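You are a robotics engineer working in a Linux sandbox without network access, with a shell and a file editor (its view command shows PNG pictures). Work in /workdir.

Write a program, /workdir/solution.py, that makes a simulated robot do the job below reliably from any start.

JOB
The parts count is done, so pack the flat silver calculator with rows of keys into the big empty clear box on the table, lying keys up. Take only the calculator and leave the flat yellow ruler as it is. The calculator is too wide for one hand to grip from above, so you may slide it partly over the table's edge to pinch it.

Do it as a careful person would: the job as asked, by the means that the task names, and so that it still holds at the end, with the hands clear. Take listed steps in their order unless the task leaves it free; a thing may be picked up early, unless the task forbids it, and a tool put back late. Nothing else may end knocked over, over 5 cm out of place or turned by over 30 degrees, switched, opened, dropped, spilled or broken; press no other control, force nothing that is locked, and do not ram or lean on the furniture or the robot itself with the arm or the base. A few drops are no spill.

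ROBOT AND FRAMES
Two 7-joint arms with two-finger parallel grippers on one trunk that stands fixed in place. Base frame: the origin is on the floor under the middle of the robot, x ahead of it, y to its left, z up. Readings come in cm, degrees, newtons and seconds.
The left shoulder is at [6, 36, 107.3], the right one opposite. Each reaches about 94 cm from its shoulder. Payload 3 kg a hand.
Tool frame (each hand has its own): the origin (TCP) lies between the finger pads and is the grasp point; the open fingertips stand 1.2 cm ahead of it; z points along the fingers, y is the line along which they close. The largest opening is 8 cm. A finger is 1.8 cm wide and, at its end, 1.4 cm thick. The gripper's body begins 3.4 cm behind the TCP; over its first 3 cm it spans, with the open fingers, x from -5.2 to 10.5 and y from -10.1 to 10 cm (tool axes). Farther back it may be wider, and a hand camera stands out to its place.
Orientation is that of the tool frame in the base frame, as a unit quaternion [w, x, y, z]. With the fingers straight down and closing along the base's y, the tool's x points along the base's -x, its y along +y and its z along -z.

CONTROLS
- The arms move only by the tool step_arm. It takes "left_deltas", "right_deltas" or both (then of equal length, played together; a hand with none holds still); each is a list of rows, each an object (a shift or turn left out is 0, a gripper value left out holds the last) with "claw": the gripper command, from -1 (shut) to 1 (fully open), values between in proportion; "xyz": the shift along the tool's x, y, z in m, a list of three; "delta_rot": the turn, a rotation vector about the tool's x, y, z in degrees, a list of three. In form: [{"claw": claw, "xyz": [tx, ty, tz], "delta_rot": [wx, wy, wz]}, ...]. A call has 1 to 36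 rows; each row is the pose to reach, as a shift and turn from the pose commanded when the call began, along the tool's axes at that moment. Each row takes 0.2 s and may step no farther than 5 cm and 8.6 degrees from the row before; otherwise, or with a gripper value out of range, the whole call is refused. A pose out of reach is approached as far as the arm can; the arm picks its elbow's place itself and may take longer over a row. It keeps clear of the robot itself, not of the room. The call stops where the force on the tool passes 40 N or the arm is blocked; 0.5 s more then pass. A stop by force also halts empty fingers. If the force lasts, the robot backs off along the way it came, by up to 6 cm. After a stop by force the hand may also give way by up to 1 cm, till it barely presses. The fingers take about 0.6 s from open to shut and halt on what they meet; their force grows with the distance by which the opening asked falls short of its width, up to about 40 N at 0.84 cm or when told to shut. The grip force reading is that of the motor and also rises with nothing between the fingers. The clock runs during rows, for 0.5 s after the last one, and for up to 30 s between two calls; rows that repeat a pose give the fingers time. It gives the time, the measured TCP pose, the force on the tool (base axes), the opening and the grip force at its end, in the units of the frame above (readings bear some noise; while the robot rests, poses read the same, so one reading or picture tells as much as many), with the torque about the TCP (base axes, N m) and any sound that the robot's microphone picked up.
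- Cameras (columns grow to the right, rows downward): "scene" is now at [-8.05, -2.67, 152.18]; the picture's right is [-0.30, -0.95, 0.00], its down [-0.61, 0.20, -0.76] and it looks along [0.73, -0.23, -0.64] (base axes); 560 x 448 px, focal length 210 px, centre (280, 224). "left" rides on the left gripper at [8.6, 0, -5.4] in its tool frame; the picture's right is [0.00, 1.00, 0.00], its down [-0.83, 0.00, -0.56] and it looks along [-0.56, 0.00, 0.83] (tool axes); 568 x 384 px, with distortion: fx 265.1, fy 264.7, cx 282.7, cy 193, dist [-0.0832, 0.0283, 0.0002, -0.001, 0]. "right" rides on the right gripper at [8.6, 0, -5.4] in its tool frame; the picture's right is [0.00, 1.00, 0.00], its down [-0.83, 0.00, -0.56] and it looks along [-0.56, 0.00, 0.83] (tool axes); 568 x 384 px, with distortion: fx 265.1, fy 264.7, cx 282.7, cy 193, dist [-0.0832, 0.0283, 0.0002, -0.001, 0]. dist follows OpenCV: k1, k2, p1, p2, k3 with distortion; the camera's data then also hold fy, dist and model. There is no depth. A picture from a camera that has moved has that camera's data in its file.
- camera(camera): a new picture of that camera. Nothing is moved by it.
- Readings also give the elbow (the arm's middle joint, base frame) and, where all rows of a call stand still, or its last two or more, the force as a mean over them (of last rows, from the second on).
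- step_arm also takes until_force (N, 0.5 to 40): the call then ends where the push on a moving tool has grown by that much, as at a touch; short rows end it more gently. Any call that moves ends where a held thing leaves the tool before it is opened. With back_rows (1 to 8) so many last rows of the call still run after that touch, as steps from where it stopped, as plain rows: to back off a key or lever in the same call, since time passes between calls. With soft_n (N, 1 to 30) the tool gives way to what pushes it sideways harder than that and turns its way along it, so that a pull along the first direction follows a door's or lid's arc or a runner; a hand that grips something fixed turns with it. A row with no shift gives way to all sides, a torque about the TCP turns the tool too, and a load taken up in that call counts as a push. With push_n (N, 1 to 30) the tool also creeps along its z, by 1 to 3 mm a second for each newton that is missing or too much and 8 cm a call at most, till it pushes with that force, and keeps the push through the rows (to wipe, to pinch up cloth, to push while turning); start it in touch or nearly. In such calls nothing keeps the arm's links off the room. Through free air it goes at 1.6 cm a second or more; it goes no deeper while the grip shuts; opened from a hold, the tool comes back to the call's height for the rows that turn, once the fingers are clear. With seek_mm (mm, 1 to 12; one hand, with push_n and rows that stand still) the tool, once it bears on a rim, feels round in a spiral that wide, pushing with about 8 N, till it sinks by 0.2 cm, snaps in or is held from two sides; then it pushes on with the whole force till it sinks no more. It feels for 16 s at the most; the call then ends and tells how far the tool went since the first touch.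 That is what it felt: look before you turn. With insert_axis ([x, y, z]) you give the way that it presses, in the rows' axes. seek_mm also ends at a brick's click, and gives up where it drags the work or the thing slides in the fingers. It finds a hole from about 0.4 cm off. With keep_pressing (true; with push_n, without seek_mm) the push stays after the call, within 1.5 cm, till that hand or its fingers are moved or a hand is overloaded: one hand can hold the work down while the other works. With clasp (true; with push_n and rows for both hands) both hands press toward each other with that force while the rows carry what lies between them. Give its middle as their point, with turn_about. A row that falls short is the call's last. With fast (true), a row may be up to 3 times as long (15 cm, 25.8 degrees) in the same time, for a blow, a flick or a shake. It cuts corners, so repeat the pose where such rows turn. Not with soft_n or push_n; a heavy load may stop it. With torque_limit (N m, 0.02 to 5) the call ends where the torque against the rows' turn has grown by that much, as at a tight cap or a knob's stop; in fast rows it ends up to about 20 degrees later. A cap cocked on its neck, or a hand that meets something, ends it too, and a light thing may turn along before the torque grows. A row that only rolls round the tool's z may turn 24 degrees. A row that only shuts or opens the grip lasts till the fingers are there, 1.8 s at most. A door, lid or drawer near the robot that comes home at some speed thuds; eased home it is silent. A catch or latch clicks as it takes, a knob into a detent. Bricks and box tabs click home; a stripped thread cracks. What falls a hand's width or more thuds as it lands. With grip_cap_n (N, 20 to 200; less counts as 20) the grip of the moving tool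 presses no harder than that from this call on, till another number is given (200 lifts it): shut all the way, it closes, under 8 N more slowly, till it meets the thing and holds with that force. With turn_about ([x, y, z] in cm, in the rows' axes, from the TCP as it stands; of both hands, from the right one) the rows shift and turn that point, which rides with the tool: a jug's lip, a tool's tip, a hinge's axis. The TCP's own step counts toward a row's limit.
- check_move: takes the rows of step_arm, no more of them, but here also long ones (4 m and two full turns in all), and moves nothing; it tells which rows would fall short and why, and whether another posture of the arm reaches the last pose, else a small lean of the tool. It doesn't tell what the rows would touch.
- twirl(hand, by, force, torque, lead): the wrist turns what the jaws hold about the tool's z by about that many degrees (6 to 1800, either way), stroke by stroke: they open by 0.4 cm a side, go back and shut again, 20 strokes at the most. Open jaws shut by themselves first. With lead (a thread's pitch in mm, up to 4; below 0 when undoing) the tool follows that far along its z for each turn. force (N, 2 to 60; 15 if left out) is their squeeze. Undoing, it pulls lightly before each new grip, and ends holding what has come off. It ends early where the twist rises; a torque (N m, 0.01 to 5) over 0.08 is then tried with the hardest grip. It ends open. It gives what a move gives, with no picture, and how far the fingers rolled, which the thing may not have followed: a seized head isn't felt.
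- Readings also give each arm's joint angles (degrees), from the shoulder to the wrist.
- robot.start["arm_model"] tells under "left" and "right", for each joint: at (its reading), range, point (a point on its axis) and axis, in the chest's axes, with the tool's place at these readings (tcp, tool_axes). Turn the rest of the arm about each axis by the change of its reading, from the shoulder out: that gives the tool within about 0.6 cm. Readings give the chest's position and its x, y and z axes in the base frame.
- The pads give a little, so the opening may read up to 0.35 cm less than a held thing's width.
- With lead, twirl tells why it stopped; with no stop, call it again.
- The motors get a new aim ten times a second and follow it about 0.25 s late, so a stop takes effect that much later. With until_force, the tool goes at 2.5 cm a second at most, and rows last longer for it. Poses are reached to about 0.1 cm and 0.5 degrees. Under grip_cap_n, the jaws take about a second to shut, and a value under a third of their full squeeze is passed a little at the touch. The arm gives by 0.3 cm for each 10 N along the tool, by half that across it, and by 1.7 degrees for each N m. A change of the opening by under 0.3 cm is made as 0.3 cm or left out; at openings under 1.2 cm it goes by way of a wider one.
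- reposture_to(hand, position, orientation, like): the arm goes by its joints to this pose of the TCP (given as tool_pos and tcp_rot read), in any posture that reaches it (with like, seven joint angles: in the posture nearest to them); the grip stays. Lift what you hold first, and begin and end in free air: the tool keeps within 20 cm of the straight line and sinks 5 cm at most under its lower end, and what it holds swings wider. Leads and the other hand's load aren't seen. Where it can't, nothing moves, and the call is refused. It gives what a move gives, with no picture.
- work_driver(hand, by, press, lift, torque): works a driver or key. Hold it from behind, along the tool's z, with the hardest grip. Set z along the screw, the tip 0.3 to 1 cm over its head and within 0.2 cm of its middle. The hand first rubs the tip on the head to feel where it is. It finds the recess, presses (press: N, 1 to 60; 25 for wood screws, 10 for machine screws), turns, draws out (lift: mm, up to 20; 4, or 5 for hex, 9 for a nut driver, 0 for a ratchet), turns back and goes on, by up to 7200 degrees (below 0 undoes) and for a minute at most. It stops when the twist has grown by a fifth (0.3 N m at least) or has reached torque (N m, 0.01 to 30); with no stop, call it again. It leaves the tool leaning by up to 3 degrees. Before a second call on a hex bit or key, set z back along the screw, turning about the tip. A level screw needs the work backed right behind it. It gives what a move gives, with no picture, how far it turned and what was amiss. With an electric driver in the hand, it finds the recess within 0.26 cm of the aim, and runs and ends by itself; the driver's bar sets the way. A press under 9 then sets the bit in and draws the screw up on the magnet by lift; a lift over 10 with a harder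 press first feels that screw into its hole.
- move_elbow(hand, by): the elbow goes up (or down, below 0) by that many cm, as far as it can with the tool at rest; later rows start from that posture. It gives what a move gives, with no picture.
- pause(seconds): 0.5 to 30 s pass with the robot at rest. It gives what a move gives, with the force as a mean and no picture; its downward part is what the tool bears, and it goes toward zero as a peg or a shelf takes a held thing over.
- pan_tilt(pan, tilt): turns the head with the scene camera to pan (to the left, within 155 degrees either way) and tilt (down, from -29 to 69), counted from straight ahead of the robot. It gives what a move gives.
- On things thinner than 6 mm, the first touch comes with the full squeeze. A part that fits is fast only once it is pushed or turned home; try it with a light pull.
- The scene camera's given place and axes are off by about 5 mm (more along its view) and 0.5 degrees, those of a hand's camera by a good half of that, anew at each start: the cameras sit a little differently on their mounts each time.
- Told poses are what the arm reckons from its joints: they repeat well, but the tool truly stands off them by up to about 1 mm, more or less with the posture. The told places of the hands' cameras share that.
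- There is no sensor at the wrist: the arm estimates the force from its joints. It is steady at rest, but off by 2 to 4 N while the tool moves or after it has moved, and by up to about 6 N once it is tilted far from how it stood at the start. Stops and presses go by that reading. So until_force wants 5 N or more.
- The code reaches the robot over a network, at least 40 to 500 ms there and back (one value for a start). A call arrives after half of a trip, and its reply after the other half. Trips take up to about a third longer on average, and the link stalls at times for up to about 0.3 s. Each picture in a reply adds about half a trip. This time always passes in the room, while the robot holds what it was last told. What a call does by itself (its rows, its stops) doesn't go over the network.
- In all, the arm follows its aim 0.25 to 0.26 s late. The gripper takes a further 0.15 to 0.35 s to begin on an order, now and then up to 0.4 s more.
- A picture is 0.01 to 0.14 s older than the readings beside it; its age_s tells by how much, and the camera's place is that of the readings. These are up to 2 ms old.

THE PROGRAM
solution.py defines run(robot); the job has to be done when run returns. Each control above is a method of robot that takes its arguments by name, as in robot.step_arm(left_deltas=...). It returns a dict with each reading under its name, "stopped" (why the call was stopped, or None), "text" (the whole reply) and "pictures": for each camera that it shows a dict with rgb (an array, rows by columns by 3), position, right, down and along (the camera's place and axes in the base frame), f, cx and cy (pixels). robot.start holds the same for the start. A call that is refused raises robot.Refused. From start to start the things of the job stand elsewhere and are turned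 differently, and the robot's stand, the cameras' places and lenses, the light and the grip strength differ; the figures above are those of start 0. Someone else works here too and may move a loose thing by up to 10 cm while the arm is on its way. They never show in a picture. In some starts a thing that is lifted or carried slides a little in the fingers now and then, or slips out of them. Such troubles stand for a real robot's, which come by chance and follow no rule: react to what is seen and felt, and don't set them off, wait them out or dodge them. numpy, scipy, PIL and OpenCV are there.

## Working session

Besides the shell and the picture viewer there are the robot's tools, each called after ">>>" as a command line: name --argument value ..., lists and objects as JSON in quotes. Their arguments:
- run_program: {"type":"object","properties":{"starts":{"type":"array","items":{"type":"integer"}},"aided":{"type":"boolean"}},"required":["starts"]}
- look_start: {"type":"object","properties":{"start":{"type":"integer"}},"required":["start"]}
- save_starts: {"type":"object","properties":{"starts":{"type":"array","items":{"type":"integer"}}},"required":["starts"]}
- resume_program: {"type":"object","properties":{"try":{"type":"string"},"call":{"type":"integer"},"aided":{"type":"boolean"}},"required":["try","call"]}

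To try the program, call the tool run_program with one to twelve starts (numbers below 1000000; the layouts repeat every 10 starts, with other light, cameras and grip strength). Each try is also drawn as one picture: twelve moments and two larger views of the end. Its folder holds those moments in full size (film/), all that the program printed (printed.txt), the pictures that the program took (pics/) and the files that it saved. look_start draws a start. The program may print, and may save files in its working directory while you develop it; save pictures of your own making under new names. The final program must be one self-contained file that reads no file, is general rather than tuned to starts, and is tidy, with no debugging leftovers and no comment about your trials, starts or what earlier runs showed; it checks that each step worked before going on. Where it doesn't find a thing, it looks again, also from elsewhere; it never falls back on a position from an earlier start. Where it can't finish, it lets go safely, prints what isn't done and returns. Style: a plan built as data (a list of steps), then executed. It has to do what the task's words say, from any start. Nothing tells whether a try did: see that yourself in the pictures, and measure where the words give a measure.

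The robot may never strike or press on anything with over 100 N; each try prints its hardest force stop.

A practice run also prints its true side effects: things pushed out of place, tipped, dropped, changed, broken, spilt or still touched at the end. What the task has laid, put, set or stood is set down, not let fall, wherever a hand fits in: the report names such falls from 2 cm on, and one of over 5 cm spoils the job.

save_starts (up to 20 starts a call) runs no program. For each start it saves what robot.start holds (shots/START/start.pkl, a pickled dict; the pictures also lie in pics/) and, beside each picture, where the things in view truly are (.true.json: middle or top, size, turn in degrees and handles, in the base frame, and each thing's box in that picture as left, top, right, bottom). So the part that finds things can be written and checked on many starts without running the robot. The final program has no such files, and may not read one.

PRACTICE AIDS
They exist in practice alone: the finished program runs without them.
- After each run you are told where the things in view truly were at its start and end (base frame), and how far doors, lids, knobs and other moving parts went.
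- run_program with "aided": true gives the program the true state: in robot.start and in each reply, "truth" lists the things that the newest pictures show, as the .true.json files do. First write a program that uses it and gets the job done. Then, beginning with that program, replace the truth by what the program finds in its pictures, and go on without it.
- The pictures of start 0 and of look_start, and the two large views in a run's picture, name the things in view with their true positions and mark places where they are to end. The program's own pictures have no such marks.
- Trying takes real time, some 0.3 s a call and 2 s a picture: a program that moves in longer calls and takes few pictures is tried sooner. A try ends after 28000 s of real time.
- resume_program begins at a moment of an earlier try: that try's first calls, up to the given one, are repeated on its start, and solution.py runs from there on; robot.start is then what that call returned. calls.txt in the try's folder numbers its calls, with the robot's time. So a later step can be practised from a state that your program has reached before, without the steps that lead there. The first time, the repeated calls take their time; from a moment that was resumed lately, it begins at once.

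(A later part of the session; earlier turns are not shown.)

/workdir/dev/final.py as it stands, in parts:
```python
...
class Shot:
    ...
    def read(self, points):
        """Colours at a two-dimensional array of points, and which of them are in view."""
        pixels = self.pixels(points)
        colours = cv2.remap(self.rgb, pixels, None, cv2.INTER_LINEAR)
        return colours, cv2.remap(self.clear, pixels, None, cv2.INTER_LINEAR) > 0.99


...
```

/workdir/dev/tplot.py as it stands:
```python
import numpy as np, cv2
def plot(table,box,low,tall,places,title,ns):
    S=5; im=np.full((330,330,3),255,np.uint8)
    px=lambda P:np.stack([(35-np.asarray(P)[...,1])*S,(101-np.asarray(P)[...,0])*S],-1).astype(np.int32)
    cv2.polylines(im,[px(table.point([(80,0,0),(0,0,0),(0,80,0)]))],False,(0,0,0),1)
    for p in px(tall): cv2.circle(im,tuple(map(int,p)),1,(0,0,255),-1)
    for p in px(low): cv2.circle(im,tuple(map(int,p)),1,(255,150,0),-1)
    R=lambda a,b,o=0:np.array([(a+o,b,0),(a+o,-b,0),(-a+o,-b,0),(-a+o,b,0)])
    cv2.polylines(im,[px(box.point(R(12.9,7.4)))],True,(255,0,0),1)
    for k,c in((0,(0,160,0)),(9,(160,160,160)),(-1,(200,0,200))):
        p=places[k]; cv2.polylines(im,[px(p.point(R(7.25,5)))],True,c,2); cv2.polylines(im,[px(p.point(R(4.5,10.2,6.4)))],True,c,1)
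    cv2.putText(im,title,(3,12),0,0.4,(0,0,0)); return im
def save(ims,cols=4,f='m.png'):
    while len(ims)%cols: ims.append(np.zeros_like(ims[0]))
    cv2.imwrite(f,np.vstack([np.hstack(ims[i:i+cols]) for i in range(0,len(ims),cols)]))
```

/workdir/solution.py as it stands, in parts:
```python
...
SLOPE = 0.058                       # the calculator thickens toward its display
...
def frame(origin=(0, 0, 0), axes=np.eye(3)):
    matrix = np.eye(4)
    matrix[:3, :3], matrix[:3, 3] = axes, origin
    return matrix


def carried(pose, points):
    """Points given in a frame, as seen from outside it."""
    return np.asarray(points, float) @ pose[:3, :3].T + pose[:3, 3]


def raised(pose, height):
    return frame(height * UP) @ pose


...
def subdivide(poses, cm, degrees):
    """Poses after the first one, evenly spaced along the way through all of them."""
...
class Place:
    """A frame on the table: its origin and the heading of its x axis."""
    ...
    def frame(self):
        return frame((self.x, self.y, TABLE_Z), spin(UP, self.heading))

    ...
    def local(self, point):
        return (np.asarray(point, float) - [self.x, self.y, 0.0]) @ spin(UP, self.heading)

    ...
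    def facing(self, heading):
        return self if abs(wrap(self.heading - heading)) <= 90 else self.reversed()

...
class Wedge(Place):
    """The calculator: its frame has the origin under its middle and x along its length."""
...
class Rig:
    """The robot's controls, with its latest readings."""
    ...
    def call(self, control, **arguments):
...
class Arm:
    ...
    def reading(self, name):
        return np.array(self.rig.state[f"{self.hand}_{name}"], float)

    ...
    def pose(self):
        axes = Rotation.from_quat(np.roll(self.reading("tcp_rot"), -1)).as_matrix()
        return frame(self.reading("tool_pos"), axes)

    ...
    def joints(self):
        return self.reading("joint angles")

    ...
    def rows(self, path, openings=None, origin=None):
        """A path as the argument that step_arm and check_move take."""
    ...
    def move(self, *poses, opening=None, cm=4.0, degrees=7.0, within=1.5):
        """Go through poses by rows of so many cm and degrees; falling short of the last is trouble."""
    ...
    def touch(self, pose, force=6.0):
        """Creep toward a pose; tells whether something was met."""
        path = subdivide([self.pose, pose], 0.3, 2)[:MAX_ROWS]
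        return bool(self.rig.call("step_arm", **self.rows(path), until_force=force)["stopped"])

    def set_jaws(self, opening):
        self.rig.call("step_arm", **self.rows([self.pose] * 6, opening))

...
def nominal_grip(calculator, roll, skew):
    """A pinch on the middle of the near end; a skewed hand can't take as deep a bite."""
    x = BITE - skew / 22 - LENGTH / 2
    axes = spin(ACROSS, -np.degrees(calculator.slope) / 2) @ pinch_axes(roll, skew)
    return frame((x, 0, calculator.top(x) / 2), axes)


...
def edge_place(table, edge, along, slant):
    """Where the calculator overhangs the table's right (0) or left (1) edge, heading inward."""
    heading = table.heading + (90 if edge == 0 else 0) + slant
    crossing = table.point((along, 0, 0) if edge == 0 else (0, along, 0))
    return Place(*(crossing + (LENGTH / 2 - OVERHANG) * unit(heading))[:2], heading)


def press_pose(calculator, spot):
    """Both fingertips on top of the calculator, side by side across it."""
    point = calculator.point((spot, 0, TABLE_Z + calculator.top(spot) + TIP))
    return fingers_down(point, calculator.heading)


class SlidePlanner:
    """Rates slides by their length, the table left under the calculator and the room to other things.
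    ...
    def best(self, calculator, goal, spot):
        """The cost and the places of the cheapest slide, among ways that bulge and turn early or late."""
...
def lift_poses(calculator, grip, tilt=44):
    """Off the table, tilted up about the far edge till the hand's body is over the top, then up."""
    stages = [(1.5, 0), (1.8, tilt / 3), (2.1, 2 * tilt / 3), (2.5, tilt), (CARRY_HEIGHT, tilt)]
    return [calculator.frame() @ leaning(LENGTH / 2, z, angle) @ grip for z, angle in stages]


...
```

>>> resume_program --try "028_start114" --call 24 --aided true

```text
start 114: the program ran to its end; ended at 65 s after 11 calls; force stops 0; side effects: none; picture: runs/030_start114/film.png
truly, at the start (base frame, cm): calculator middle [64.8, 5.7, 76.0], turned -134.0 degrees; clear box top [86.3, 4.2, 75.4], turned -132.0 degrees; ruler middle [130.0, 40.7, 75.1], turned 128.0 degrees; hand brush middle [78.1, 34.3, 78.9], turned 45.0 degrees; finished cord lock middle [89.7, -23.2, 76.0], turned 114.0 degrees; finished cord lock middle [91.0, -20.1, 76.0], turned 143.0 degrees; finished cord lock middle [91.5, -25.9, 76.0], turned 171.0 degrees; finished cord lock middle [93.1, -22.0, 76.0], turned 120.0 degrees; cord lock button middle [92.8, -17.9, 76.0], slid to -0.0 (shut 0.0, open 0.4); finished cord lock middle [93.5, -17.5, 76.0], turned -63.0 degrees; finished cord lock middle [95.5, -19.3, 76.0], turned 131.0 degrees; red plate middle [95.5, -22.4, 76.1], turned -45.0 degrees; finished cord lock middle [96.4, -22.6, 76.0], turned -34.0 degrees
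truly, at the end (base frame, cm): calculator middle [62.1, 8.5, 82.3], turned -19.0 degrees; clear box top [86.3, 4.2, 75.4], turned -132.0 degrees; ruler middle [130.0, 40.7, 75.1], turned 128.0 degrees; big clear box middle [86.3, 4.2, 77.7], turned -132.0 degrees; hand brush middle [78.1, 34.3, 78.9], turned 45.0 degrees; kitchen scale tare button middle [99.2, 16.5, 76.9], slid to -0.0 (shut 0.0, open 0.2)
truly, parts that move: cord lock button slides from 0 (shut) to 4 (open) mm: -0 at the start, -0 to -0 on the way, -0 at the end; kitchen scale tare button slides from 0 (shut) to 2 (open) mm: -0 at the start, -0 to -0 on the way, -0 at the end
{'name': 'calculator', 'centre': [62.6, 5.3, 76.1], 'size': [10.0, 14.5, 2.0], 'yaw': -44.0, 'tilt': 0, 'foot_top_z': [75.0, 77.1]} [58.38  1.23 75.77] 1.29 28.3
Wedge(x=62.6, y=5.3, heading=46.0, slope=0.058) 
 [[-0.26  0.03  0.96 -5.86]
 [-0.96 -0.   -0.27  0.21]
 [-0.01 -1.    0.03  0.67]
 [ 0.    0.    0.    1.  ]]
0 None [58.64  1.45 79.13] 1.25 (array([-1.59, -0.1 ,  6.27]), 8, -44.0, [76.4, 80.6])
3 None [59.01  1.97 81.93] 1.25 (array([-1.53, -0.09,  6.35]), 20, -45.0, [76.6, 83.5])
6 None [60.04  2.92 84.51] 1.25 (array([-1.54, -0.08,  6.29]), 32, -44.0, [76.8, 86.1])
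9 None [61.19  4.13 86.95] 1.25 (array([-1.54, -0.06,  6.27]), 44, -44.0, [76.9, 88.5])
12 stopped in row 3 (left hand): the held thing left the tool; the commanded pose is now the measured one [61.22  4.26 91.2 ] 0.0 (array([-4.83,  3.89,  7.96]), 89, -19.0, [75.0, 89.5])
```

```bash
cd /workdir; cat dev/final_v1.py > solution.py; cat >> solution.py <<'E'


def run(robot):
    np.set_printoptions(linewidth=250, precision=2, suppress=True)
    rig = Rig(robot); arm = rig.arms["left"]
    def truth():
        r = robot.camera(camera="left")
        c = [t for t in r["truth"] if t["name"] == "calculator"]
        return c[0] if c else None
    c = truth(); print(c, arm.pose[:3, 3], arm.opening, arm.reading("finger_force"))
    calc = Wedge(c["centre"][0], c["centre"][1], c["yaw"] + 90).facing(np.degrees(np.arctan2(arm.pose[1, 2], arm.pose[0, 2])))
    lying = raised(calc.frame(), 0.1)
    g = nominal_grip(calc, -1, 15); g[0, 3] = 2.2 - 7.25; g[1, 3] = 1.35
    pinch = lying @ g
    arm.move(pinch @ frame((0, 0, -4)), cm=1.5)
    print("touch", arm.touch(pinch, 8))
    arm.set_jaws(0)
    grip = np.linalg.inv(lying) @ arm.pose
    print(calc, "\n", grip)
    path = subdivide([arm.pose, *lift_poses(calc, grip)], 1.5, 4)
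    for i in range(0, len(path), 3):
        r = rig.call("step_arm", **arm.rows(path[i:i + 3]))
        c = truth()
        print(i, r["stopped"], arm.pose[:3, 3], arm.opening, c and (carried(np.linalg.inv(arm.pose), c["centre"]), c["tilt"], c["yaw"], c["foot_top_z"]))
        if r["stopped"]: return
    for i in range(3):
        r = rig.call("step_arm", **arm.rows(subdivide([arm.pose, frame((3, 0, 0)) @ arm.pose], 0.5, 4)))
        c = truth()
        print(i, r["stopped"], arm.pose[:3, 3], arm.opening, c and (carried(np.linalg.inv(arm.pose), c["centre"]), c["tilt"], c["yaw"], c["foot_top_z"]))
        if r["stopped"]: return
E
```

```text
(no output)
```

>>> resume_program --try "028_start114" --call 21 --aided true

```text
start 114: the program ran to its end; ended at 72 s after 22 calls; force stops 0; side effects: calculator is still touched; picture: runs/031_start114/film.png
truly, at the start (base frame, cm): calculator middle [64.8, 5.7, 76.0], turned -134.0 degrees; clear box top [86.3, 4.2, 75.4], turned -132.0 degrees; ruler middle [130.0, 40.7, 75.1], turned 128.0 degrees; hand brush middle [78.1, 34.3, 78.9], turned 45.0 degrees; finished cord lock middle [89.7, -23.2, 76.0], turned 114.0 degrees; finished cord lock middle [91.0, -20.1, 76.0], turned 143.0 degrees; finished cord lock middle [91.5, -25.9, 76.0], turned 171.0 degrees; finished cord lock middle [93.1, -22.0, 76.0], turned 120.0 degrees; cord lock button middle [92.8, -17.9, 76.0], slid to -0.0 (shut 0.0, open 0.4); finished cord lock middle [93.5, -17.5, 76.0], turned -63.0 degrees; finished cord lock middle [95.5, -19.3, 76.0], turned 131.0 degrees; red plate middle [95.5, -22.4, 76.1], turned -45.0 degrees; finished cord lock middle [96.4, -22.6, 76.0], turned -34.0 degrees
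truly, at the end (base frame, cm): calculator middle [74.0, 8.5, 90.4], turned -39.0 degrees; clear box top [86.3, 4.2, 75.4], turned -132.0 degrees; ruler middle [130.0, 40.7, 75.1], turned 128.0 degrees; big clear box middle [86.3, 4.2, 77.7], turned -132.0 degrees; hand brush middle [78.1, 34.3, 78.9], turned 45.0 degrees; kitchen scale tare button middle [99.2, 16.5, 76.9], slid to -0.0 (shut 0.0, open 0.2); kitchen scale middle [101.4, 26.5, 75.9], turned -45.0 degrees; red plate middle [95.5, -22.4, 76.1], turned -45.0 degrees; finished cord lock middle [91.5, -25.9, 76.0], turned 171.0 degrees; finished cord lock middle [96.4, -22.6, 76.0], turned -34.0 degrees; bottle cap middle [113.1, 7.1, 94.0], turned -45.0 degrees; finished cord lock middle [99.2, -20.5, 76.0], turned 108.0 degrees; green drinking bottle middle [113.1, 7.1, 84.9], turned -45.0 degrees
truly, parts that move: cord lock button slides from 0 (shut) to 4 (open) mm: -0 at the start, -0 to -0 on the way, -0 at the end; kitchen scale tare button slides from 0 (shut) to 2 (open) mm: -0 at the start, -0 to -0 on the way, -0 at the end
{'name': 'calculator', 'centre': [62.5, 5.3, 76.0], 'size': [10.0, 14.5, 2.0], 'yaw': -44.0, 'tilt': 0, 'foot_top_z': [75.0, 77.0]} [52.37 -2.41 75.6 ] 6.0 0.0
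touch False
Wedge(x=62.5, y=5.3, heading=46.0, slope=0.058) 
 [[-0.26  0.03  0.96 -5.09]
 [-0.97  0.   -0.26  1.31]
 [-0.01 -1.    0.03  0.63]
 [ 0.    0.    0.    1.  ]]
0 None [58.15  2.79 78.97] 1.29 (array([-0.23, -0.08,  5.92]), 9, -45.0, [76.4, 80.5])
3 None [58.75  3.33 81.65] 1.29 (array([-0.11, -0.1 ,  5.92]), 20, -45.0, [76.6, 83.4])
6 None [59.51  4.04 84.05] 1.29 (array([-0.18, -0.15,  5.89]), 32, -45.0, [76.5, 86.0])
9 None [60.63  5.27 86.47] 1.29 (array([-0.19, -0.12,  5.98]), 43, -45.0, [77.0, 88.5])
12 None [60.74  5.37 90.51] 1.69 (array([-1.01, -0.16,  6.99]), 45, -39.0, [79.6, 92.1])
15 None [60.77  5.4  95.13] 1.23 (array([-0.97,  0.01,  6.99]), 45, -39.0, [84.3, 96.6])
0 None [63.81  5.42 95.06] 1.23 (array([-1.  , -0.08,  7.02]), 45, -39.0, [84.2, 96.6])
1 None [66.8   5.39 95.09] 1.23 (array([-1.03, -0.08,  7.05]), 45, -39.0, [84.2, 96.6])
2 None [69.72  5.39 95.1 ] 1.23 (array([-1.04, -0.06,  7.04]), 44, -39.0, [84.3, 96.6])
```

```bash
cd /workdir; cat dev/final_v1.py > solution.py; cat >> solution.py <<'E'


def run(robot):
    np.set_printoptions(linewidth=250, precision=2, suppress=True)
    rig = Rig(robot); arm = rig.arms["left"]
    def truth():
        r = robot.camera(camera="left")
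        c = [t for t in r["truth"] if t["name"] == "calculator"]
        return c[0] if c else None
    for skew in (15, 25, 0):
        c = truth()
        calc = Wedge(c["centre"][0], c["centre"][1], c["yaw"] + 90).facing(np.degrees(np.arctan2(arm.pose[1, 2], arm.pose[0, 2])))
        lying = raised(calc.frame(), 0.1)
        g = nominal_grip(calc, -1, skew); g[0, 3] = 1.0 - 7.25
        arm.move(lying @ g @ frame((0, 0, -3)), cm=1.5)
        arm.move(lying @ g, cm=0.7)
        for bite in np.arange(1.6, 3.7, 0.3):
            g[0, 3] = bite - 7.25
            met = arm.touch(lying @ g, 8)
            d = truth()
            print(skew, round(bite, 1), met, (np.linalg.inv(lying) @ arm.pose)[:3, 3] + (7.25, 0, 0), calc.local(d["centre"]), d["yaw"], arm.reading("wrist_force"))
            if met or np.linalg.norm(calc.local(d["centre"])[:2]) > 0.2: break
        arm.move(arm.pose @ frame((0, 0, -5)), cm=1.5)
E
```

```text
(no output)
```

>>> resume_program --try "028_start114" --call 21 --aided true

```text
start 114: the program ran to its end; ended at 86 s after 50 calls; force stops 0; side effects: none; picture: runs/032_start114/film.png
truly, at the start (base frame, cm): calculator middle [64.8, 5.7, 76.0], turned -134.0 degrees; clear box top [86.3, 4.2, 75.4], turned -132.0 degrees; ruler middle [130.0, 40.7, 75.1], turned 128.0 degrees; hand brush middle [78.1, 34.3, 78.9], turned 45.0 degrees; finished cord lock middle [89.7, -23.2, 76.0], turned 114.0 degrees; finished cord lock middle [91.0, -20.1, 76.0], turned 143.0 degrees; finished cord lock middle [91.5, -25.9, 76.0], turned 171.0 degrees; finished cord lock middle [93.1, -22.0, 76.0], turned 120.0 degrees; cord lock button middle [92.8, -17.9, 76.0], slid to -0.0 (shut 0.0, open 0.4); finished cord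 lock middle [93.5, -17.5, 76.0], turned -63.0 degrees; finished cord lock middle [95.5, -19.3, 76.0], turned 131.0 degrees; red plate middle [95.5, -22.4, 76.1], turned -45.0 degrees; finished cord lock middle [96.4, -22.6, 76.0], turned -34.0 degrees
truly, at the end (base frame, cm): calculator middle [62.7, 5.4, 76.0], turned -45.0 degrees; clear box top [86.3, 4.2, 75.4], turned -132.0 degrees; ruler middle [130.0, 40.7, 75.1], turned 128.0 degrees; big clear box middle [86.3, 4.2, 77.7], turned -132.0 degrees; finished cord lock middle [91.5, -25.9, 76.0], turned 171.0 degrees; red plastic stool middle [72.0, -7.9, 22.5], turned -39.0 degrees; red plate middle [95.5, -22.4, 76.1], turned -45.0 degrees
truly, parts that move: cord lock button slides from 0 (shut) to 4 (open) mm: -0 at the start, -0 to -0 on the way, -0 at the end
15 1.6 False [ 1.59 -0.01  0.58] [ 0.  0. 76.] -44.0 [2.1 1.3 2.6]
15 1.9 False [ 1.9  -0.1   0.76] [ 0.  0. 76.] -44.0 [0.8 0.4 1.1]
15 2.2 False [2.18 0.07 0.57] [ 0.  0. 76.] -44.0 [2.9 1.5 1.9]
15 2.5 False [2.45 0.01 0.63] [ 0.  0. 76.] -44.0 [2.2 1.2 3.2]
15 2.8 False [2.83 0.01 0.63] [ 0.  0. 76.] -44.0 [2.  0.5 2.5]
15 3.1 False [2.84 0.01 0.62] [ 0.  0. 76.] -44.0 [-1.6 -2.   3.3]
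15 3.4 True [2.83 0.03 0.59] [ 0.  0. 76.] -44.0 [0.9 0.9 3.3]
25 1.6 False [ 1.6  -0.01  0.66] [ 0.  0. 76.] -44.0 [1.7 0.5 2.7]
25 1.9 False [1.92 0.   0.56] [ 0.  0. 76.] -44.0 [2.9 1.  1.2]
25 2.2 False [ 2.14 -0.01  0.73] [ 0.  0. 76.] -44.0 [0.8 2.2 0.9]
25 2.5 False [2.57 0.03 0.53] [ 0.07 -0.07 76.  ] -44.0 [2.4 2.7 3. ]
25 2.8 False [ 2.71 -0.01  0.68] [ 0.21 -0.07 76.  ] -45.0 [2.  1.7 2.5]
0 1.6 False [1.56 0.01 0.6 ] [ 0.  0. 76.] -45.0 [1.8 0.  3.2]
0 1.9 False [1.88 0.   0.7 ] [ 0.  0. 76.] -45.0 [ 0.8 -0.8  1. ]
0 2.2 False [ 2.28 -0.04  0.64] [ 0.  0. 76.] -45.0 [1.5 1.1 2.3]
0 2.5 False [2.45 0.05 0.56] [ 0.  0. 76.] -45.0 [1.4 0.2 2.5]
0 2.8 False [ 2.81 -0.03  0.78] [ 0.  0. 76.] -45.0 [1.9 1.3 2.5]
0 3.1 False [ 2.83 -0.05  0.73] [ 0.  0. 76.] -45.0 [-3.7  0.1  5.5]
0 3.4 True [ 2.82 -0.01  0.68] [ 0.  0. 76.] -45.0 [2.  2.5 2.4]
```

```bash
cd /workdir; cp dev/final_v1.py solution.py; ls runs/*/log.txt | wc -l; f=$(ls runs/024*/log.txt 2>/dev/null | head -1); echo $f; cut -c1-200 $f | tail -32; echo; cat dev/tp.py; echo ----; cat dev/ed.py | head -30; ls shots | wc -l; nproc
```

```text
72
runs/024_start62/log.txt
[44.3] see Wedge(53.73, -0.85, 426.48) Wedge(53.86, -1.05, 426.96) 0.92
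      right p=[53.93 -1.03 98.42] q=[ 19  14  18 115  -5  52 -27] F=[-0.9 -0.5 -0.6] open=6.99
      TRUE calc [54.0, -0.8, 76.0] hd=247.0 tilt=0 in tool=[-0.11  0.   22.42] box [72.1, -3.6] 76.0
[48.4] lined Hold(hand='right', roll=1, skew=0, box_76.08) (12.32, 19.91)
      right p=[ 48.86 -11.89  99.17] q=[ -4   0  16 154 122  74 -68] F=[ 1.5 -0.3  1.4] open=6.99
[49.7] see Wedge(53.76, -0.74, 426.77) Wedge(53.73, -0.85, 426.48) 0.87
      right p=[ 49.03 -11.86  88.2 ] q=[ -5  22  14 148 120  79 -84] F=[1.5 0.1 0.9] open=5.99
      TRUE calc [54.0, -0.8, 76.0] hd=247.0 tilt=0 in tool=[ -0.12 -11.91  12.41] box [72.1, -3.6] 76.0
[58.3] pinched
      right p=[51.73 -5.44 75.99] q=[  1  48  15 129 125  77 -93] F=[ 2.1 -1.4  1.9] open=1.89
      TRUE calc [54.0, -0.8, 76.0] hd=247.0 tilt=0 in tool=[-0.22  0.19  5.16] box [72.1, -3.6] 76.0
[62.6] lifted
      right p=[53.35 -1.74 95.14] q=[ 13  11  25 131  91  16 -25] F=[ 1.1 -1.3 -1.8] open=1.89
      TRUE calc [55.0, 1.6, 91.6] hd=246.0 tilt=44 in tool=[-0.16  0.2   5.13] box [72.1, -3.6] 76.0
[65.3] hover 12 Place(72.13, -3.31, 77.02) (14, 57, 78)
      right p=[72.27 -3.36 93.71] q=[  4  36  18  98  78  39 -32] F=[ 2.  -0.9  0.3] open=1.89
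      TRUE calc [73.5, 1.0, 91.3] hd=256.0 tilt=28 in tool=[-0.14  0.18  5.13] box [72.1, -3.6] 76.0
[72.7] floor True 0.09 [ 0.01 -0.71 5.09]
      right p=[72.18 -2.98 84.56] q=[ 12  45  13  94  62  31 -20] F=[ 0.5 -1.6 -1.6] open=1.89
      TRUE calc [73.3, 0.6, 81.1] hd=257.0 tilt=43 in tool=[-0.27  0.24  5.09] box [72.1, -3.6] 76.0
[76.1] floor True -0.02 [ 0.01 -0.71 5.19]
      right p=[72.66 -1.14 84.54] q=[ 14  46  13  91  61  30 -17] F=[ 1.7 -0.3  1.3] open=1.89
      TRUE calc [73.7, 2.5, 81.1] hd=257.0 tilt=43 in tool=[-0.17  0.33  5.1 ] box [72.2, -3.6] 76.0
[80.2] opened
      right p=[72.6  -1.22 84.9 ] q=[ 13  46  14  91  62  31 -19] F=[ 0.3 -0.9  0.6] open=7.99
      TRUE calc [73.5, 1.7, 79.9] hd=256.0 tilt=30 in tool=[-0.22 -1.46  5.67] box [72.2, -3.6] 76.0
[83.7] low
      right p=[72.34 -2.38 81.11] q=[24 49  2 89 46 32  0] F=[ 1.2  0.3 -0.6] open=7.99
      TRUE calc [73.3, 0.9, 78.4] hd=256.0 tilt=17 in tool=[-0.2   1.6   4.05] box [72.2, -3.6] 76.0
[92.5] end Wedge(73.36, 0.93, 256.19) 0.58 0.8 Place(72.23, -3.55, 76.24)
      right p=[ 57.3   -3.32 104.9 ] q=[  8   2  26 129 -89  27 -70] F=[ 0.5 -2.2 -0.6] open=7.99
      TRUE calc [73.3, 0.9, 76.4] hd=256.0 tilt=0 in tool=[-13.37  -4.21  29.82] box [72.2, -3.5] 76.0

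import sys,time
from tv import *
exec(open('p2_arm.py').read()+open('p3_plan.py').read())
np.set_printoptions(linewidth=200,precision=1,suppress=True)
CORN={0:(49.7,7),1:(42.7,7),2:(39.2,10.5),3:(46.3,10.5),4:(46.3,17.6),5:(42.7,7),6:(49.7,14),7:(46.3,10.5),8:(46.3,3.5),9:(39.2,10.5)}
BR={0:(76,18),1:(74.8,23.9),2:(63.4,28.5),3:(71.3,27.8),4:(78.1,34.3),5:(74.8,17.2),6:(88,36),7:(78.2,27.2),8:(84.4,26.4),9:(80,36.2)}
class A: pass
import tplot
s=load(0); arms={}
for h in SIDE: arms[h]=A(); arms[h].chain=Chain(s,h)
def scene(i):
    th=truth(i)
    c=Wedge(*th['calculator']['centre'][:2],th['calculator']['yaw']+90); b=Place(*th['clear box']['top'][:2],th['clear box']['yaw']); tb=Place(*CORN[i],-45)
    br=Place(*BR[i],45).point(rectangle((13.5,1.8))[0])
    return c,b,tb,br
def solve(i,c,b,tb,br):
    t0=time.time()
    pl=SlidePlanner(tb,np.vstack([br,b.point(rectangle(BOX_OUTER)[0])]),br)
    ch=Chooser(arms,c,b,tb,[]); m=ch.slide(c,pl)
    if m is None: return f'{i} None {c}',None,None
    globals()["PRESS_AT"]=m.spot; o=pl.best(m.first,m.last,m.spot); p,low=DEBUG['pinch']; lacks=DEBUG['lacks']
    t=time.time()-t0
    ok=[ch.pinch(m.last.moved(m.last.x,m.last.y,m.last.heading+d)) is not None for d in (-8,8)]
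    return (f'{i} {m.hand[0]}{p.hold.hand[0]} {m.spot} roll {p.hold.roll} skew {p.hold.skew} {np.array(low)} {tb.local([m.last.x,m.last.y,0])[:2]} hd {wrap(m.last.heading):.0f} box {p.hold.box_heading:.0f} slide {o[0]:.1f} turn {o[1][-1].heading-o[1][0].heading:.0f} {lacks} {ok} {t:.1f}s',
       tplot.plot(tb,b,br,br,o[1],f'{i} {m.hand} {o[0]:.0f}',globals()),(o[0],p.cost,lacks,ok))
def one(i): return solve(i,*scene(i))
if __name__=='__main__':
  from multiprocessing import Pool
  R=Pool(2).map(one,range(10))
  for r in R: print(r[0])
  tplot.save([r[1] for r in R if r[1] is not None])
----
def sub(f,a,b,n=1):
    s=open(f).read(); assert s.count(a)==n,(f,a,s.count(a)); open(f,'w').write(s.replace(a,b))
def cut(f,a,b,new):
    s=open(f).read(); i=s.index(a); j=s.index(b,i) if b else len(s); open(f,'w').write(s[:i]+new+s[j:])
20
2
```

```bash
cd /workdir; grep -n "LOG(\|DEBUG\|#DEV" dev/p?_*.py | cut -c1-190; cat dev/ds.py | head -50
```

```text
dev/p1_vision.py:137:    DEBUG['fit'] = round(-float(best.fun), 2)
dev/p1_vision.py:158:    DEBUG['calc'] = best
dev/p1_vision.py:172:    DEBUG['boxfit'] = (int(on_ends), int(on_sides), int(seen.sum()))
dev/p1_vision.py:200:    DEBUG['box'] = best
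dev/p1_vision.py:229:    DEBUG['tablefit'] = good, seen
dev/p3_plan.py:153:        DEBUG['lacks'] = np.array([f.min(axis=1) for f, w in lacks] + [way]).T
dev/p3_plan.py:166:        DEBUG['lacks'] = DEBUG['lacks'][pick]
dev/p3_plan.py:257:                    DEBUG['lowering'] = cost, room
dev/p3_plan.py:283:                DEBUG['pinch'] = pinch, DEBUG['lowering']
dev/p4_job.py:42:        LOG(self, 'see', found, expected, DEBUG['fit'])
dev/p4_job.py:65:        self.arm.look()  #DEV
dev/p4_job.py:69:        LOG(self, 'floor', met, slid, np.linalg.inv(self.grip)[:3, 3])
dev/p4_job.py:107:            LOG(self, 'survey', calculator, box, self.table, DEBUG.get('calc'), DEBUG.get('fit'), DEBUG.get('box'), DEBUG.get('boxfit'), DEBUG.get('tablefit'))
dev/p4_job.py:122:        LOG(self, 'scan', self.calculator, self.table, DEBUG['fit'], DEBUG.get('tablefit'))
dev/p4_job.py:133:        LOG(self, 'method', self.push, DEBUG['pinch'][0].hold, DEBUG['pinch'][1], truth=False)
dev/p4_job.py:138:        LOG(self, 'slide', DEBUG['lacks'], truth=False)
dev/p4_job.py:145:        LOG(self, 'touch', met, arm.pose[2, 3] - contact[2, 3], truth=False)
dev/p4_job.py:165:                LOG(self, 'lined', pinch.hold, DEBUG['lowering'], truth=False)
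dev/p4_job.py:167:            LOG(self, 'barred', pinch.hold, self.rig.state['text'], truth=False)
dev/p4_job.py:182:            LOG(self, 'bumped', apart(arm.pose, pinch))
dev/p4_job.py:186:        arm.look()  #DEV
dev/p4_job.py:187:        LOG(self, 'pinched')
dev/p4_job.py:194:        arm.look()  #DEV
dev/p4_job.py:195:        LOG(self, 'lifted')
dev/p4_job.py:204:        LOG(self, 'hover', self.lowering.roughness, box, DEBUG['boxfit'])
dev/p4_job.py:223:        arm.look()  #DEV
dev/p4_job.py:224:        LOG(self, 'opened')
dev/p4_job.py:226:        arm.look()  #DEV
dev/p4_job.py:227:        LOG(self, 'low')
dev/p4_job.py:237:        LOG(self, 'end', found, DEBUG['calc'], DEBUG['fit'], self.box)
dev/p4_job.py:265:            LOG(job, 'TROUBLE', aim, trouble)
from tv import *
np.set_printoptions(linewidth=200,precision=2,suppress=True)
def records(run):
    txt=open(run+'/log.txt').read(); out=[]
    fs=sorted(f for f in glob.glob(run+'/pics/*.png') if '/000_' not in f)
    blocks=[b for b in re.split(r'\n(?=\[)',txt) if b.split()[1] in ('survey','scan','see','pinched','lifted','hover','floor','opened','low','end','stood')]
    for b,f in zip(blocks,fs):
        m=re.search(r'TRUE calc \[([^\]]*)\] hd=([-\d.]+)',b); o=float(re.search(r'open=([-\d.]+)',b).group(1))
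        if not m: continue
        c=np.array(m.group(1).split(','),float); out.append((b.split()[1],f,Wedge(c[0],c[1],float(m.group(2))),c[2],o))
    return out
def shot_of(f,opening):
    sh=Shot(loadpic(f)); axes=sh.axes@HAND_CAMERA_AXES.T; pose=frame(sh.eye-axes@HAND_CAMERA_AT,axes)
    for sign in (1,-1): sh.hide(carried(pose,[(x,sign*(opening/2+y),z) for x in (-1.3,1.3) for y,z in FINGER]))
    sh.pose=pose
    return sh
```

```bash
cd /workdir; cat > dev/slips.py <<'E'
import re,glob,sys,numpy as np
np.set_printoptions(precision=1,suppress=True)
n=0
for f in sorted(glob.glob('/workdir/runs/%s*/log.txt'%(sys.argv[1] if len(sys.argv)>1 else ''))):
    rows=[]
    for b in re.split(r'\n(?=\[)',open(f).read()):
        k=b.split()[1]
        m=re.search(r'in tool=\[([^\]]*)\]',b); o=re.search(r'open=([-\d.]+)',b); h=re.search(r'hd=([-\d.]+) tilt=(\d+)',b); y=re.search(r'box \[.*\] ([-\d.]+)',b)
        if k in('pinched','lifted','hover','floor') and m: rows.append((k,np.array(m.group(1).split(),float),float(o.group(1)),float(h.group(1)),float(y.group(1)) if y else 0))
    if len(rows)<3: continue
    n+=1
    d=[r[1]-rows[0][1] for r in rows]
    if max(np.abs(x).max() for x in d)>0.5:
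        print(f.split('/')[-2],' '.join(f'{r[0][:2]}{x[[0,2]]}o{r[2]:.1f}' for r,x in zip(rows,d)),'yaw to box',(rows[-1][3]-rows[-1][4]+90)%180-90)
print(n)
E
python3 dev/slips.py; cd dev; time python3 tp.py
```

```text
0 rr 4.0 roll 1 skew 0 [12.7 29.9] [23.   2.5] hd 67 box 45 slide 13.4 turn 100 [ 1.   1.8  3.8  1.9 17.4] [True, True] 4.3s
1 lr 5.6 roll 1 skew 0 [12.7 22.5] [15.   2.5] hd 67 box 88 slide 6.0 turn 162 [ 2.4  3.1  5.5  2.5 23.9] [True, True] 9.3s
2 rr 5.6 roll 1 skew 0 [12.3 19.5] [17.   2.5] hd 67 box 76 slide 5.0 turn 106 [ 4.7  2.6  6.   2.5 20.2] [True, True] 8.3s
3 ll 5.6 roll -1 skew 0 [12.9 18.9] [2.5 7. ] hd -67 box -93 slide 28.6 turn -25 [ 2.7  0.2  4.8  2.5 11.3] [True, True] 4.2s
4 ll 5.6 roll -1 skew 15 [19.6 10. ] [20.   2.6] hd 45 box 48 slide 2.9 turn 89 [ 2.1  6.1  4.6  2.6 11.4] [True, True] 7.6s
5 rr 5.6 roll 1 skew 0 [12.2 18.3] [26.   2.6] hd 45 box 51 slide 5.7 turn 81 [ 2.5  2.1  4.4  2.2 18.7] [True, True] 3.7s
6 lr 5.6 roll 1 skew 0 [12.1 24.5] [17.   2.5] hd 67 box 65 slide 2.7 turn -5 [ 4.9  6.4  7.6  2.5 10.6] [True, True] 6.0s
7 ll 5.6 roll -1 skew 15 [20.7 30.7] [2.5 9. ] hd -67 box -32 slide 2.4 turn 32 [3.8 3.1 4.2 2.5 8.2] [True, True] 6.3s
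8 rr 5.6 roll 1 skew 0 [12.1 19.7] [ 2.5 13. ] hd -23 box -26 slide 1.9 turn -3 [7.7 4.5 7.6 2.5 7.5] [True, True] 6.5s
9 rl 5.6 roll -1 skew 15 [20.  22.6] [20.   2.6] hd 45 box 59 slide 5.6 turn -45 [ 6.8  3.7  4.6  2.6 22.3] [True, True] 17.5sTraceback (most recent call last):
  File "/workdir/dev/slips.py", line 9, in <module>
    if k in('pinched','lifted','hover','floor') and m: rows.append((k,np.array(m.group(1).split(),float),float(o.group(1)),float(h.group(1)),float(y.group(1)) if y else 0))
                                                                                                                                 ^^^^^^^
AttributeError: 'NoneType' object has no attribute 'group'

real	0m50.266s
user	1m8.799s
sys	0m7.840s
```

```bash
cd /workdir; sed -i "s/ and m: rows/ and m and h: rows/; s/hd=(\[-\\\\d.\]+) tilt=(\\\\d+)/hd=([-\\\\d.]+)/" dev/slips.py; python3 dev/slips.py
```

```text
009_start24 ho[0. 0.]o7.0 pi[-5.7 -5.5]o1.4 li[-5.7 -5.5]o1.4 ho[-5.6 -5.4]o1.4 yaw to box 0.0
009_start27 ho[0. 0.]o7.0 pi[-6.1 -3.9]o1.9 li[-6.  -3.9]o1.9 ho[-6.1 -3.8]o1.9 yaw to box 1.0
011_start23 pi[0. 0.]o1.3 li[-0.   0.6]o1.3 ho[-0.   1.2]o1.2 ho[0.  1.1]o1.2 yaw to box 0.0
012_start33 pi[0. 0.]o1.3 li[-0.1 -0. ]o1.3 ho[-0.   0.5]o1.3 fl[0.  0.4]o1.3 fl[-0.1  0.4]o1.3 yaw to box -1.0
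016_start45 pi[0. 0.]o1.3 li[0. 0.]o1.3 ho[0. 0.]o1.3 fl[-0.1  0.5]o1.3 fl[-0.1  0.5]o1.3 yaw to box 0.0
017_start51 pi[0. 0.]o1.3 li[0.1 0.7]o1.2 ho[0.1 0.8]o1.2 fl[0.1 0.7]o1.2 fl[0.1 0.6]o1.2 yaw to box 1.0
017_start53 pi[0. 0.]o1.3 li[0.  0.3]o1.3 ho[0.  0.4]o1.3 fl[0.  0.5]o1.3 fl[0.  0.6]o1.3 yaw to box 0.0
017_start58 pi[0. 0.]o1.3 li[-0.1  0.5]o1.3 ho[-0.1  0.7]o1.3 fl[-0.   0.7]o1.3 fl[-0.   0.7]o1.3 yaw to box 0.0
022_start55 pi[0. 0.]o1.4 li[ 0. -0.]o1.3 ho[0.1 0.5]o1.3 fl[0.  1.3]o1.3 fl[0.  1.3]o1.3 yaw to box 0.0
022_start68 pi[0. 0.]o1.3 li[-0. -0.]o1.3 ho[0.1 1. ]o1.2 fl[0.1 0.9]o1.3 fl[0.1 1. ]o1.3 yaw to box -2.0
025_start88 pi[0. 0.]o1.3 li[-0.   0.6]o1.3 ho[-0.   0.5]o1.3 pi[-0.1 -0.1]o1.3 li[-0.  -0.1]o1.3 ho[-0.1  0.2]o1.3 fl[-0.2  0.7]o1.3 fl[-0.1  0.8]o1.3 yaw to box 0.0
026_start84 pi[0. 0.]o1.3 li[-0.1  0.9]o1.2 ho[-0.3  1.6]o1.2 fl[-0.5  1.8]o1.2 fl[-0.4  1.8]o1.2 pi[0. 0.]o1.3 li[ 0.  -0.1]o1.3 ho[0.1 0. ]o1.3 fl[ 0.1 -0. ]o1.3 fl[0.1 0. ]o1.3 yaw to box 1.0
026_start88 pi[0. 0.]o1.3 li[-0.1  0.7]o1.3 ho[-0.   0.6]o1.3 fl[-0.  1.]o1.3 fl[-0.1  1.2]o1.3 pi[-0.1 -0.1]o1.3 li[-0.   0.9]o1.3 ho[-0.   1.3]o1.2 fl[-0.1  1.3]o1.2 fl[-0.1  1.2]o1.2 yaw to box 0.0
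53
```

```bash
cd /workdir; cat >> dev/slips.py <<'E'
import collections
C=collections.defaultdict(list)
for f in sorted(glob.glob('/workdir/runs/%s*/log.txt'%(sys.argv[1] if len(sys.argv)>1 else ''))):
    rows=[]
    for b in re.split(r'\n(?=\[)',open(f).read()):
        k=b.split()[1]
        m=re.search(r'in tool=\[([^\]]*)\]',b); o=re.search(r'open=([-\d.]+)',b)
        if k in('pinched','lifted','hover','floor') and m and float(o.group(1))<3: rows.append((np.array(m.group(1).split(),float),float(o.group(1))))
    if len(rows)>=3: C['thick' if rows[0][1]>1.6 else 'thin'].append((int(f.split('start')[1].split('/')[0]),round(float(max(r[0][2] for r in rows)-rows[0][0][2]),1)))
for k in C: print(k,len(C[k]),C[k])
E
python3 dev/slips.py | tail -2
```

```text
thick 25 [(2, 0.0), (27, 0.1), (20, 0.1), (30, 0.0), (31, 0.0), (32, 0.0), (37, 0.0), (41, 0.1), (42, 0.0), (50, 0.4), (52, 0.1), (55, 0.1), (57, 0.1), (59, 0.0), (60, 0.0), (61, 0.0), (62, 0.5), (67, 0.0), (62, 0.0), (70, 0.1), (72, 0.0), (75, 0.0), (77, 0.0), (80, 0.1), (80, 0.1)]
thin 29 [(24, 0.0), (21, 0.0), (23, 1.2), (24, 0.0), (33, 0.5), (34, 0.3), (38, 0.0), (45, 0.5), (51, 0.8), (53, 0.6), (54, 0.0), (56, 0.0), (58, 0.7), (55, 1.3), (63, 0.0), (64, 0.0), (65, 0.1), (66, 0.1), (68, 1.0), (69, 0.0), (71, 0.0), (73, 0.1), (74, 0.4), (83, 0.1), (84, 0.1), (88, 0.8), (83, 0.0), (84, 1.8), (88, 1.3)]
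```

```bash
cd /workdir; cat dev/final_v1.py > solution.py; cat >> solution.py <<'E'


def run(robot):
    np.set_printoptions(linewidth=250, precision=1, suppress=True)
    rig = Rig(robot); arm = rig.arms["left"]
    def truth():
        r = robot.camera(camera="left")
        c = [t for t in r["truth"] if t["name"] == "calculator"]
        return c[0] if c else None
    c = truth()
    calc = Wedge(c["centre"][0], c["centre"][1], c["yaw"] + 90).facing(np.degrees(np.arctan2(-arm.pose[1, 0], -arm.pose[0, 0])))
    print(calc, arm.pose[:3, 3], arm.reading("wrist_force"))
    table = Place(46.3, 10.5, -45)
    goal = edge_place(table, 1, 10, -22)
    pl = SlidePlanner(table, np.array([[100., 0, 0]]), np.array([[100., 0, 0]]))
    calc = replace(calc, slope=SLOPE * np.sign(np.cos(np.radians(calc.heading - c["yaw"] - 90))))
    way = [press_pose(p, 5.6) for p in pl.best(calc, goal, 5.6)[1]]
    path = [arm.pose] + [way[0]] * 5 + subdivide(way, 0.8, 3.5)
    print(len(path), goal)
    for first in range(0, len(path) - 1, 3):
        origin, *leg = path[first:first + 4]
        r = rig.call("step_arm", **arm.rows(leg, origin=origin), push_n=24)
        print(first, r["stopped"], arm.pose[:3, 3], arm.reading("wrist_force"), np.linalg.norm(arm.reading("wrist_force")).round(1), arm.joints.round())
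    print(truth())
    arm.move(raised(arm.pose, 4))
E
```

```text
(no output)
```

>>> resume_program --try "028_start117" --call 12 --aided true

```text
start 117: the program ran to its end; ended at 39 s after 9 calls; force stops 0; side effects: none; picture: runs/033_start117/film.png
truly, at the start (base frame, cm): calculator middle [57.8, 11.4, 76.0], turned -9.0 degrees; clear box top [78.5, -5.1, 75.4], turned 148.0 degrees; ruler middle [125.0, 25.5, 75.1], turned -61.0 degrees; big clear box middle [78.5, -5.1, 77.7], turned 148.0 degrees; hand brush middle [78.1, 27.3, 78.9], turned 45.0 degrees; finished cord lock middle [89.7, -30.3, 76.0], turned 114.0 degrees; finished cord lock middle [91.0, -27.2, 76.0], turned 143.0 degrees; cord lock button middle [92.8, -24.9, 76.0], slid to -0.0 (shut 0.0, open 0.4); finished cord lock middle [93.5, -24.6, 76.0], turned -63.0 degrees; cord lock button middle [91.6, -32.2, 76.0], slid to -0.0 (shut 0.0, open 0.4); finished cord lock middle [93.1, -29.1, 76.0], turned 120.0 degrees; finished cord lock middle [91.5, -33.0, 76.0], turned 171.0 degrees; finished cord lock middle [95.5, -26.3, 76.0], turned 131.0 degrees; red plate middle [95.5, -29.5, 76.1], turned -45.0 degrees; finished cord lock middle [97.5, -23.8, 76.0], turned 57.0 degrees; finished cord lock middle [96.4, -29.7, 76.0], turned -34.0 degrees
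truly, at the end (base frame, cm): calculator middle [55.1, 13.5, 76.0], turned 22.0 degrees; clear box top [78.5, -5.1, 75.4], turned 148.0 degrees; ruler middle [125.0, 25.5, 75.1], turned -61.0 degrees; big clear box middle [78.5, -5.1, 77.7], turned 148.0 degrees; kitchen scale tare button middle [99.3, 9.5, 76.9], slid to -0.0 (shut 0.0, open 0.2)
truly, parts that move: cord lock button slides from 0 (shut) to 4 (open) mm: -0 at the start, -0 to -0 on the way, -0 at the end; kitchen scale tare button slides from 0 (shut) to 2 (open) mm: -0 at the start, -0 to -0 on the way, -0 at the end
Wedge(x=57.8, y=11.4, heading=261.0, slope=-0.058) [57.3  7.7 77.7] [0.1 0.  0.5]
18 Place(x=np.float64(54.40650530236205), y=np.float64(15.131729950216508), heading=-67)
0 None [57.2  6.  77.7] [-0.8  4.7 23.3] 23.8 [ 14.  37.  16. 115. -20.  30. -55.]
3 None [57.2  6.  77.7] [-0.8  1.  22.4] 22.4 [ 14.  37.  16. 115. -20.  30. -53.]
6 None [57.6  6.6 77.7] [-2.  -1.5 22.1] 22.2 [ 15.  37.  14. 115. -17.  30. -45.]
9 None [58.1  7.3 77.7] [-0.2 -2.5 22.1] 22.2 [ 16.  37.  12. 115. -15.  30. -38.]
12 None [57.8  8.5 77.7] [ 3.  -4.9 22.1] 22.8 [ 17.  36.  11. 117. -13.  28. -33.]
15 None [57.   9.7 77.6] [ 3.6 -6.4 23.7] 24.8 [ 16.  34.  10. 120. -13.  27. -32.]
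{'name': 'calculator', 'centre': [55.6, 13.1, 76.0], 'size': [10.0, 14.5, 2.0], 'yaw': 22.0, 'tilt': 0, 'foot_top_z': [75.0, 77.0]}
```

```bash
cd /workdir; cat > solution.py <<'E'
def run(robot):
    print("\n".join(l for l in robot.start["text"].split("\n") if not l.startswith(("right", "chest"))))
    print(robot.start["arm_model"]["left"]["range"] if "arm_model" in robot.start else "")
    r = robot.camera(camera="left")
    print([t for t in r["truth"] if t["name"] == "calculator"])
    robot.camera(camera="scene")
E
```

```text
(no output)
```

>>> resume_program --try "028_start117" --call 13 --aided true

```text
start 117: the program ran to its end; ended at 37 s after 2 calls; force stops 1, the hardest at 40 N; side effects: none; picture: runs/034_start117/film.png
truly, at the start (base frame, cm): calculator middle [57.8, 11.4, 76.0], turned -9.0 degrees; clear box top [78.5, -5.1, 75.4], turned 148.0 degrees; ruler middle [125.0, 25.5, 75.1], turned -61.0 degrees; big clear box middle [78.5, -5.1, 77.7], turned 148.0 degrees; hand brush middle [78.1, 27.3, 78.9], turned 45.0 degrees; finished cord lock middle [89.7, -30.3, 76.0], turned 114.0 degrees; finished cord lock middle [91.0, -27.2, 76.0], turned 143.0 degrees; cord lock button middle [92.8, -24.9, 76.0], slid to -0.0 (shut 0.0, open 0.4); finished cord lock middle [93.5, -24.6, 76.0], turned -63.0 degrees; cord lock button middle [91.6, -32.2, 76.0], slid to -0.0 (shut 0.0, open 0.4); finished cord lock middle [93.1, -29.1, 76.0], turned 120.0 degrees; finished cord lock middle [91.5, -33.0, 76.0], turned 171.0 degrees; finished cord lock middle [95.5, -26.3, 76.0], turned 131.0 degrees; red plate middle [95.5, -29.5, 76.1], turned -45.0 degrees; finished cord lock middle [97.5, -23.8, 76.0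], turned 57.0 degrees; finished cord lock middle [96.4, -29.7, 76.0], turned -34.0 degrees
truly, at the end (base frame, cm): calculator middle [55.9, 14.2, 76.0], turned 63.0 degrees; clear box top [78.5, -5.1, 75.4], turned 148.0 degrees; ruler middle [125.0, 25.5, 75.1], turned -61.0 degrees; big clear box middle [78.5, -5.1, 77.7], turned 148.0 degrees; kitchen scale tare button middle [99.3, 9.5, 76.9], slid to -0.0 (shut 0.0, open 0.2); kitchen scale middle [101.5, 19.5, 75.9], turned -45.0 degrees
truly, parts that move: cord lock button slides from 0 (shut) to 4 (open) mm: -0 at the start, -0 to -0 on the way, -0 at the end; kitchen scale tare button slides from 0 (shut) to 2 (open) mm: -0 at the start, -0 to -0 on the way, -0 at the end
time_s: 36.7
left_tool_pos: [59.18, 12.57, 77.66]
left_tcp_rot: [-0.002, 0.231, 0.973, 0.0]
left_wrist_force: [0.2, 0.2, 0.4]
left_ft_torque: [-0.05, 0.07, -0.08]
left_opening: 7.0
left_finger_force: 0.0
left_joint angles: [21.5, 34.1, 2.1, 118.8, -2.7, 27.2, -1.0]
left_elbow: [28.71, 26.7, 128.8]
left joints allow a turn about the tool's z of: [240.0, -160.0]
head pan, tilt: [11.9, 48.5]
stops so far: 1, the hardest at 40 N
stopped in row 30 (left hand): the force on the tool passed its limit at 40 N (the readings are from after the stop); the commanded pose is now the measured one
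[[-164.0, 164.0], [-99.0, 99.0], [-164.0, 164.0], [6.0, 174.0], [-164.0, 164.0], [-33.0, 179.0], [-209.0, 119.0]]
[{'name': 'calculator', 'centre': [55.9, 14.2, 76.0], 'size': [10.0, 14.5, 2.0], 'yaw': 63.0, 'tilt': 0, 'foot_top_z': [75.0, 77.0]}]
```

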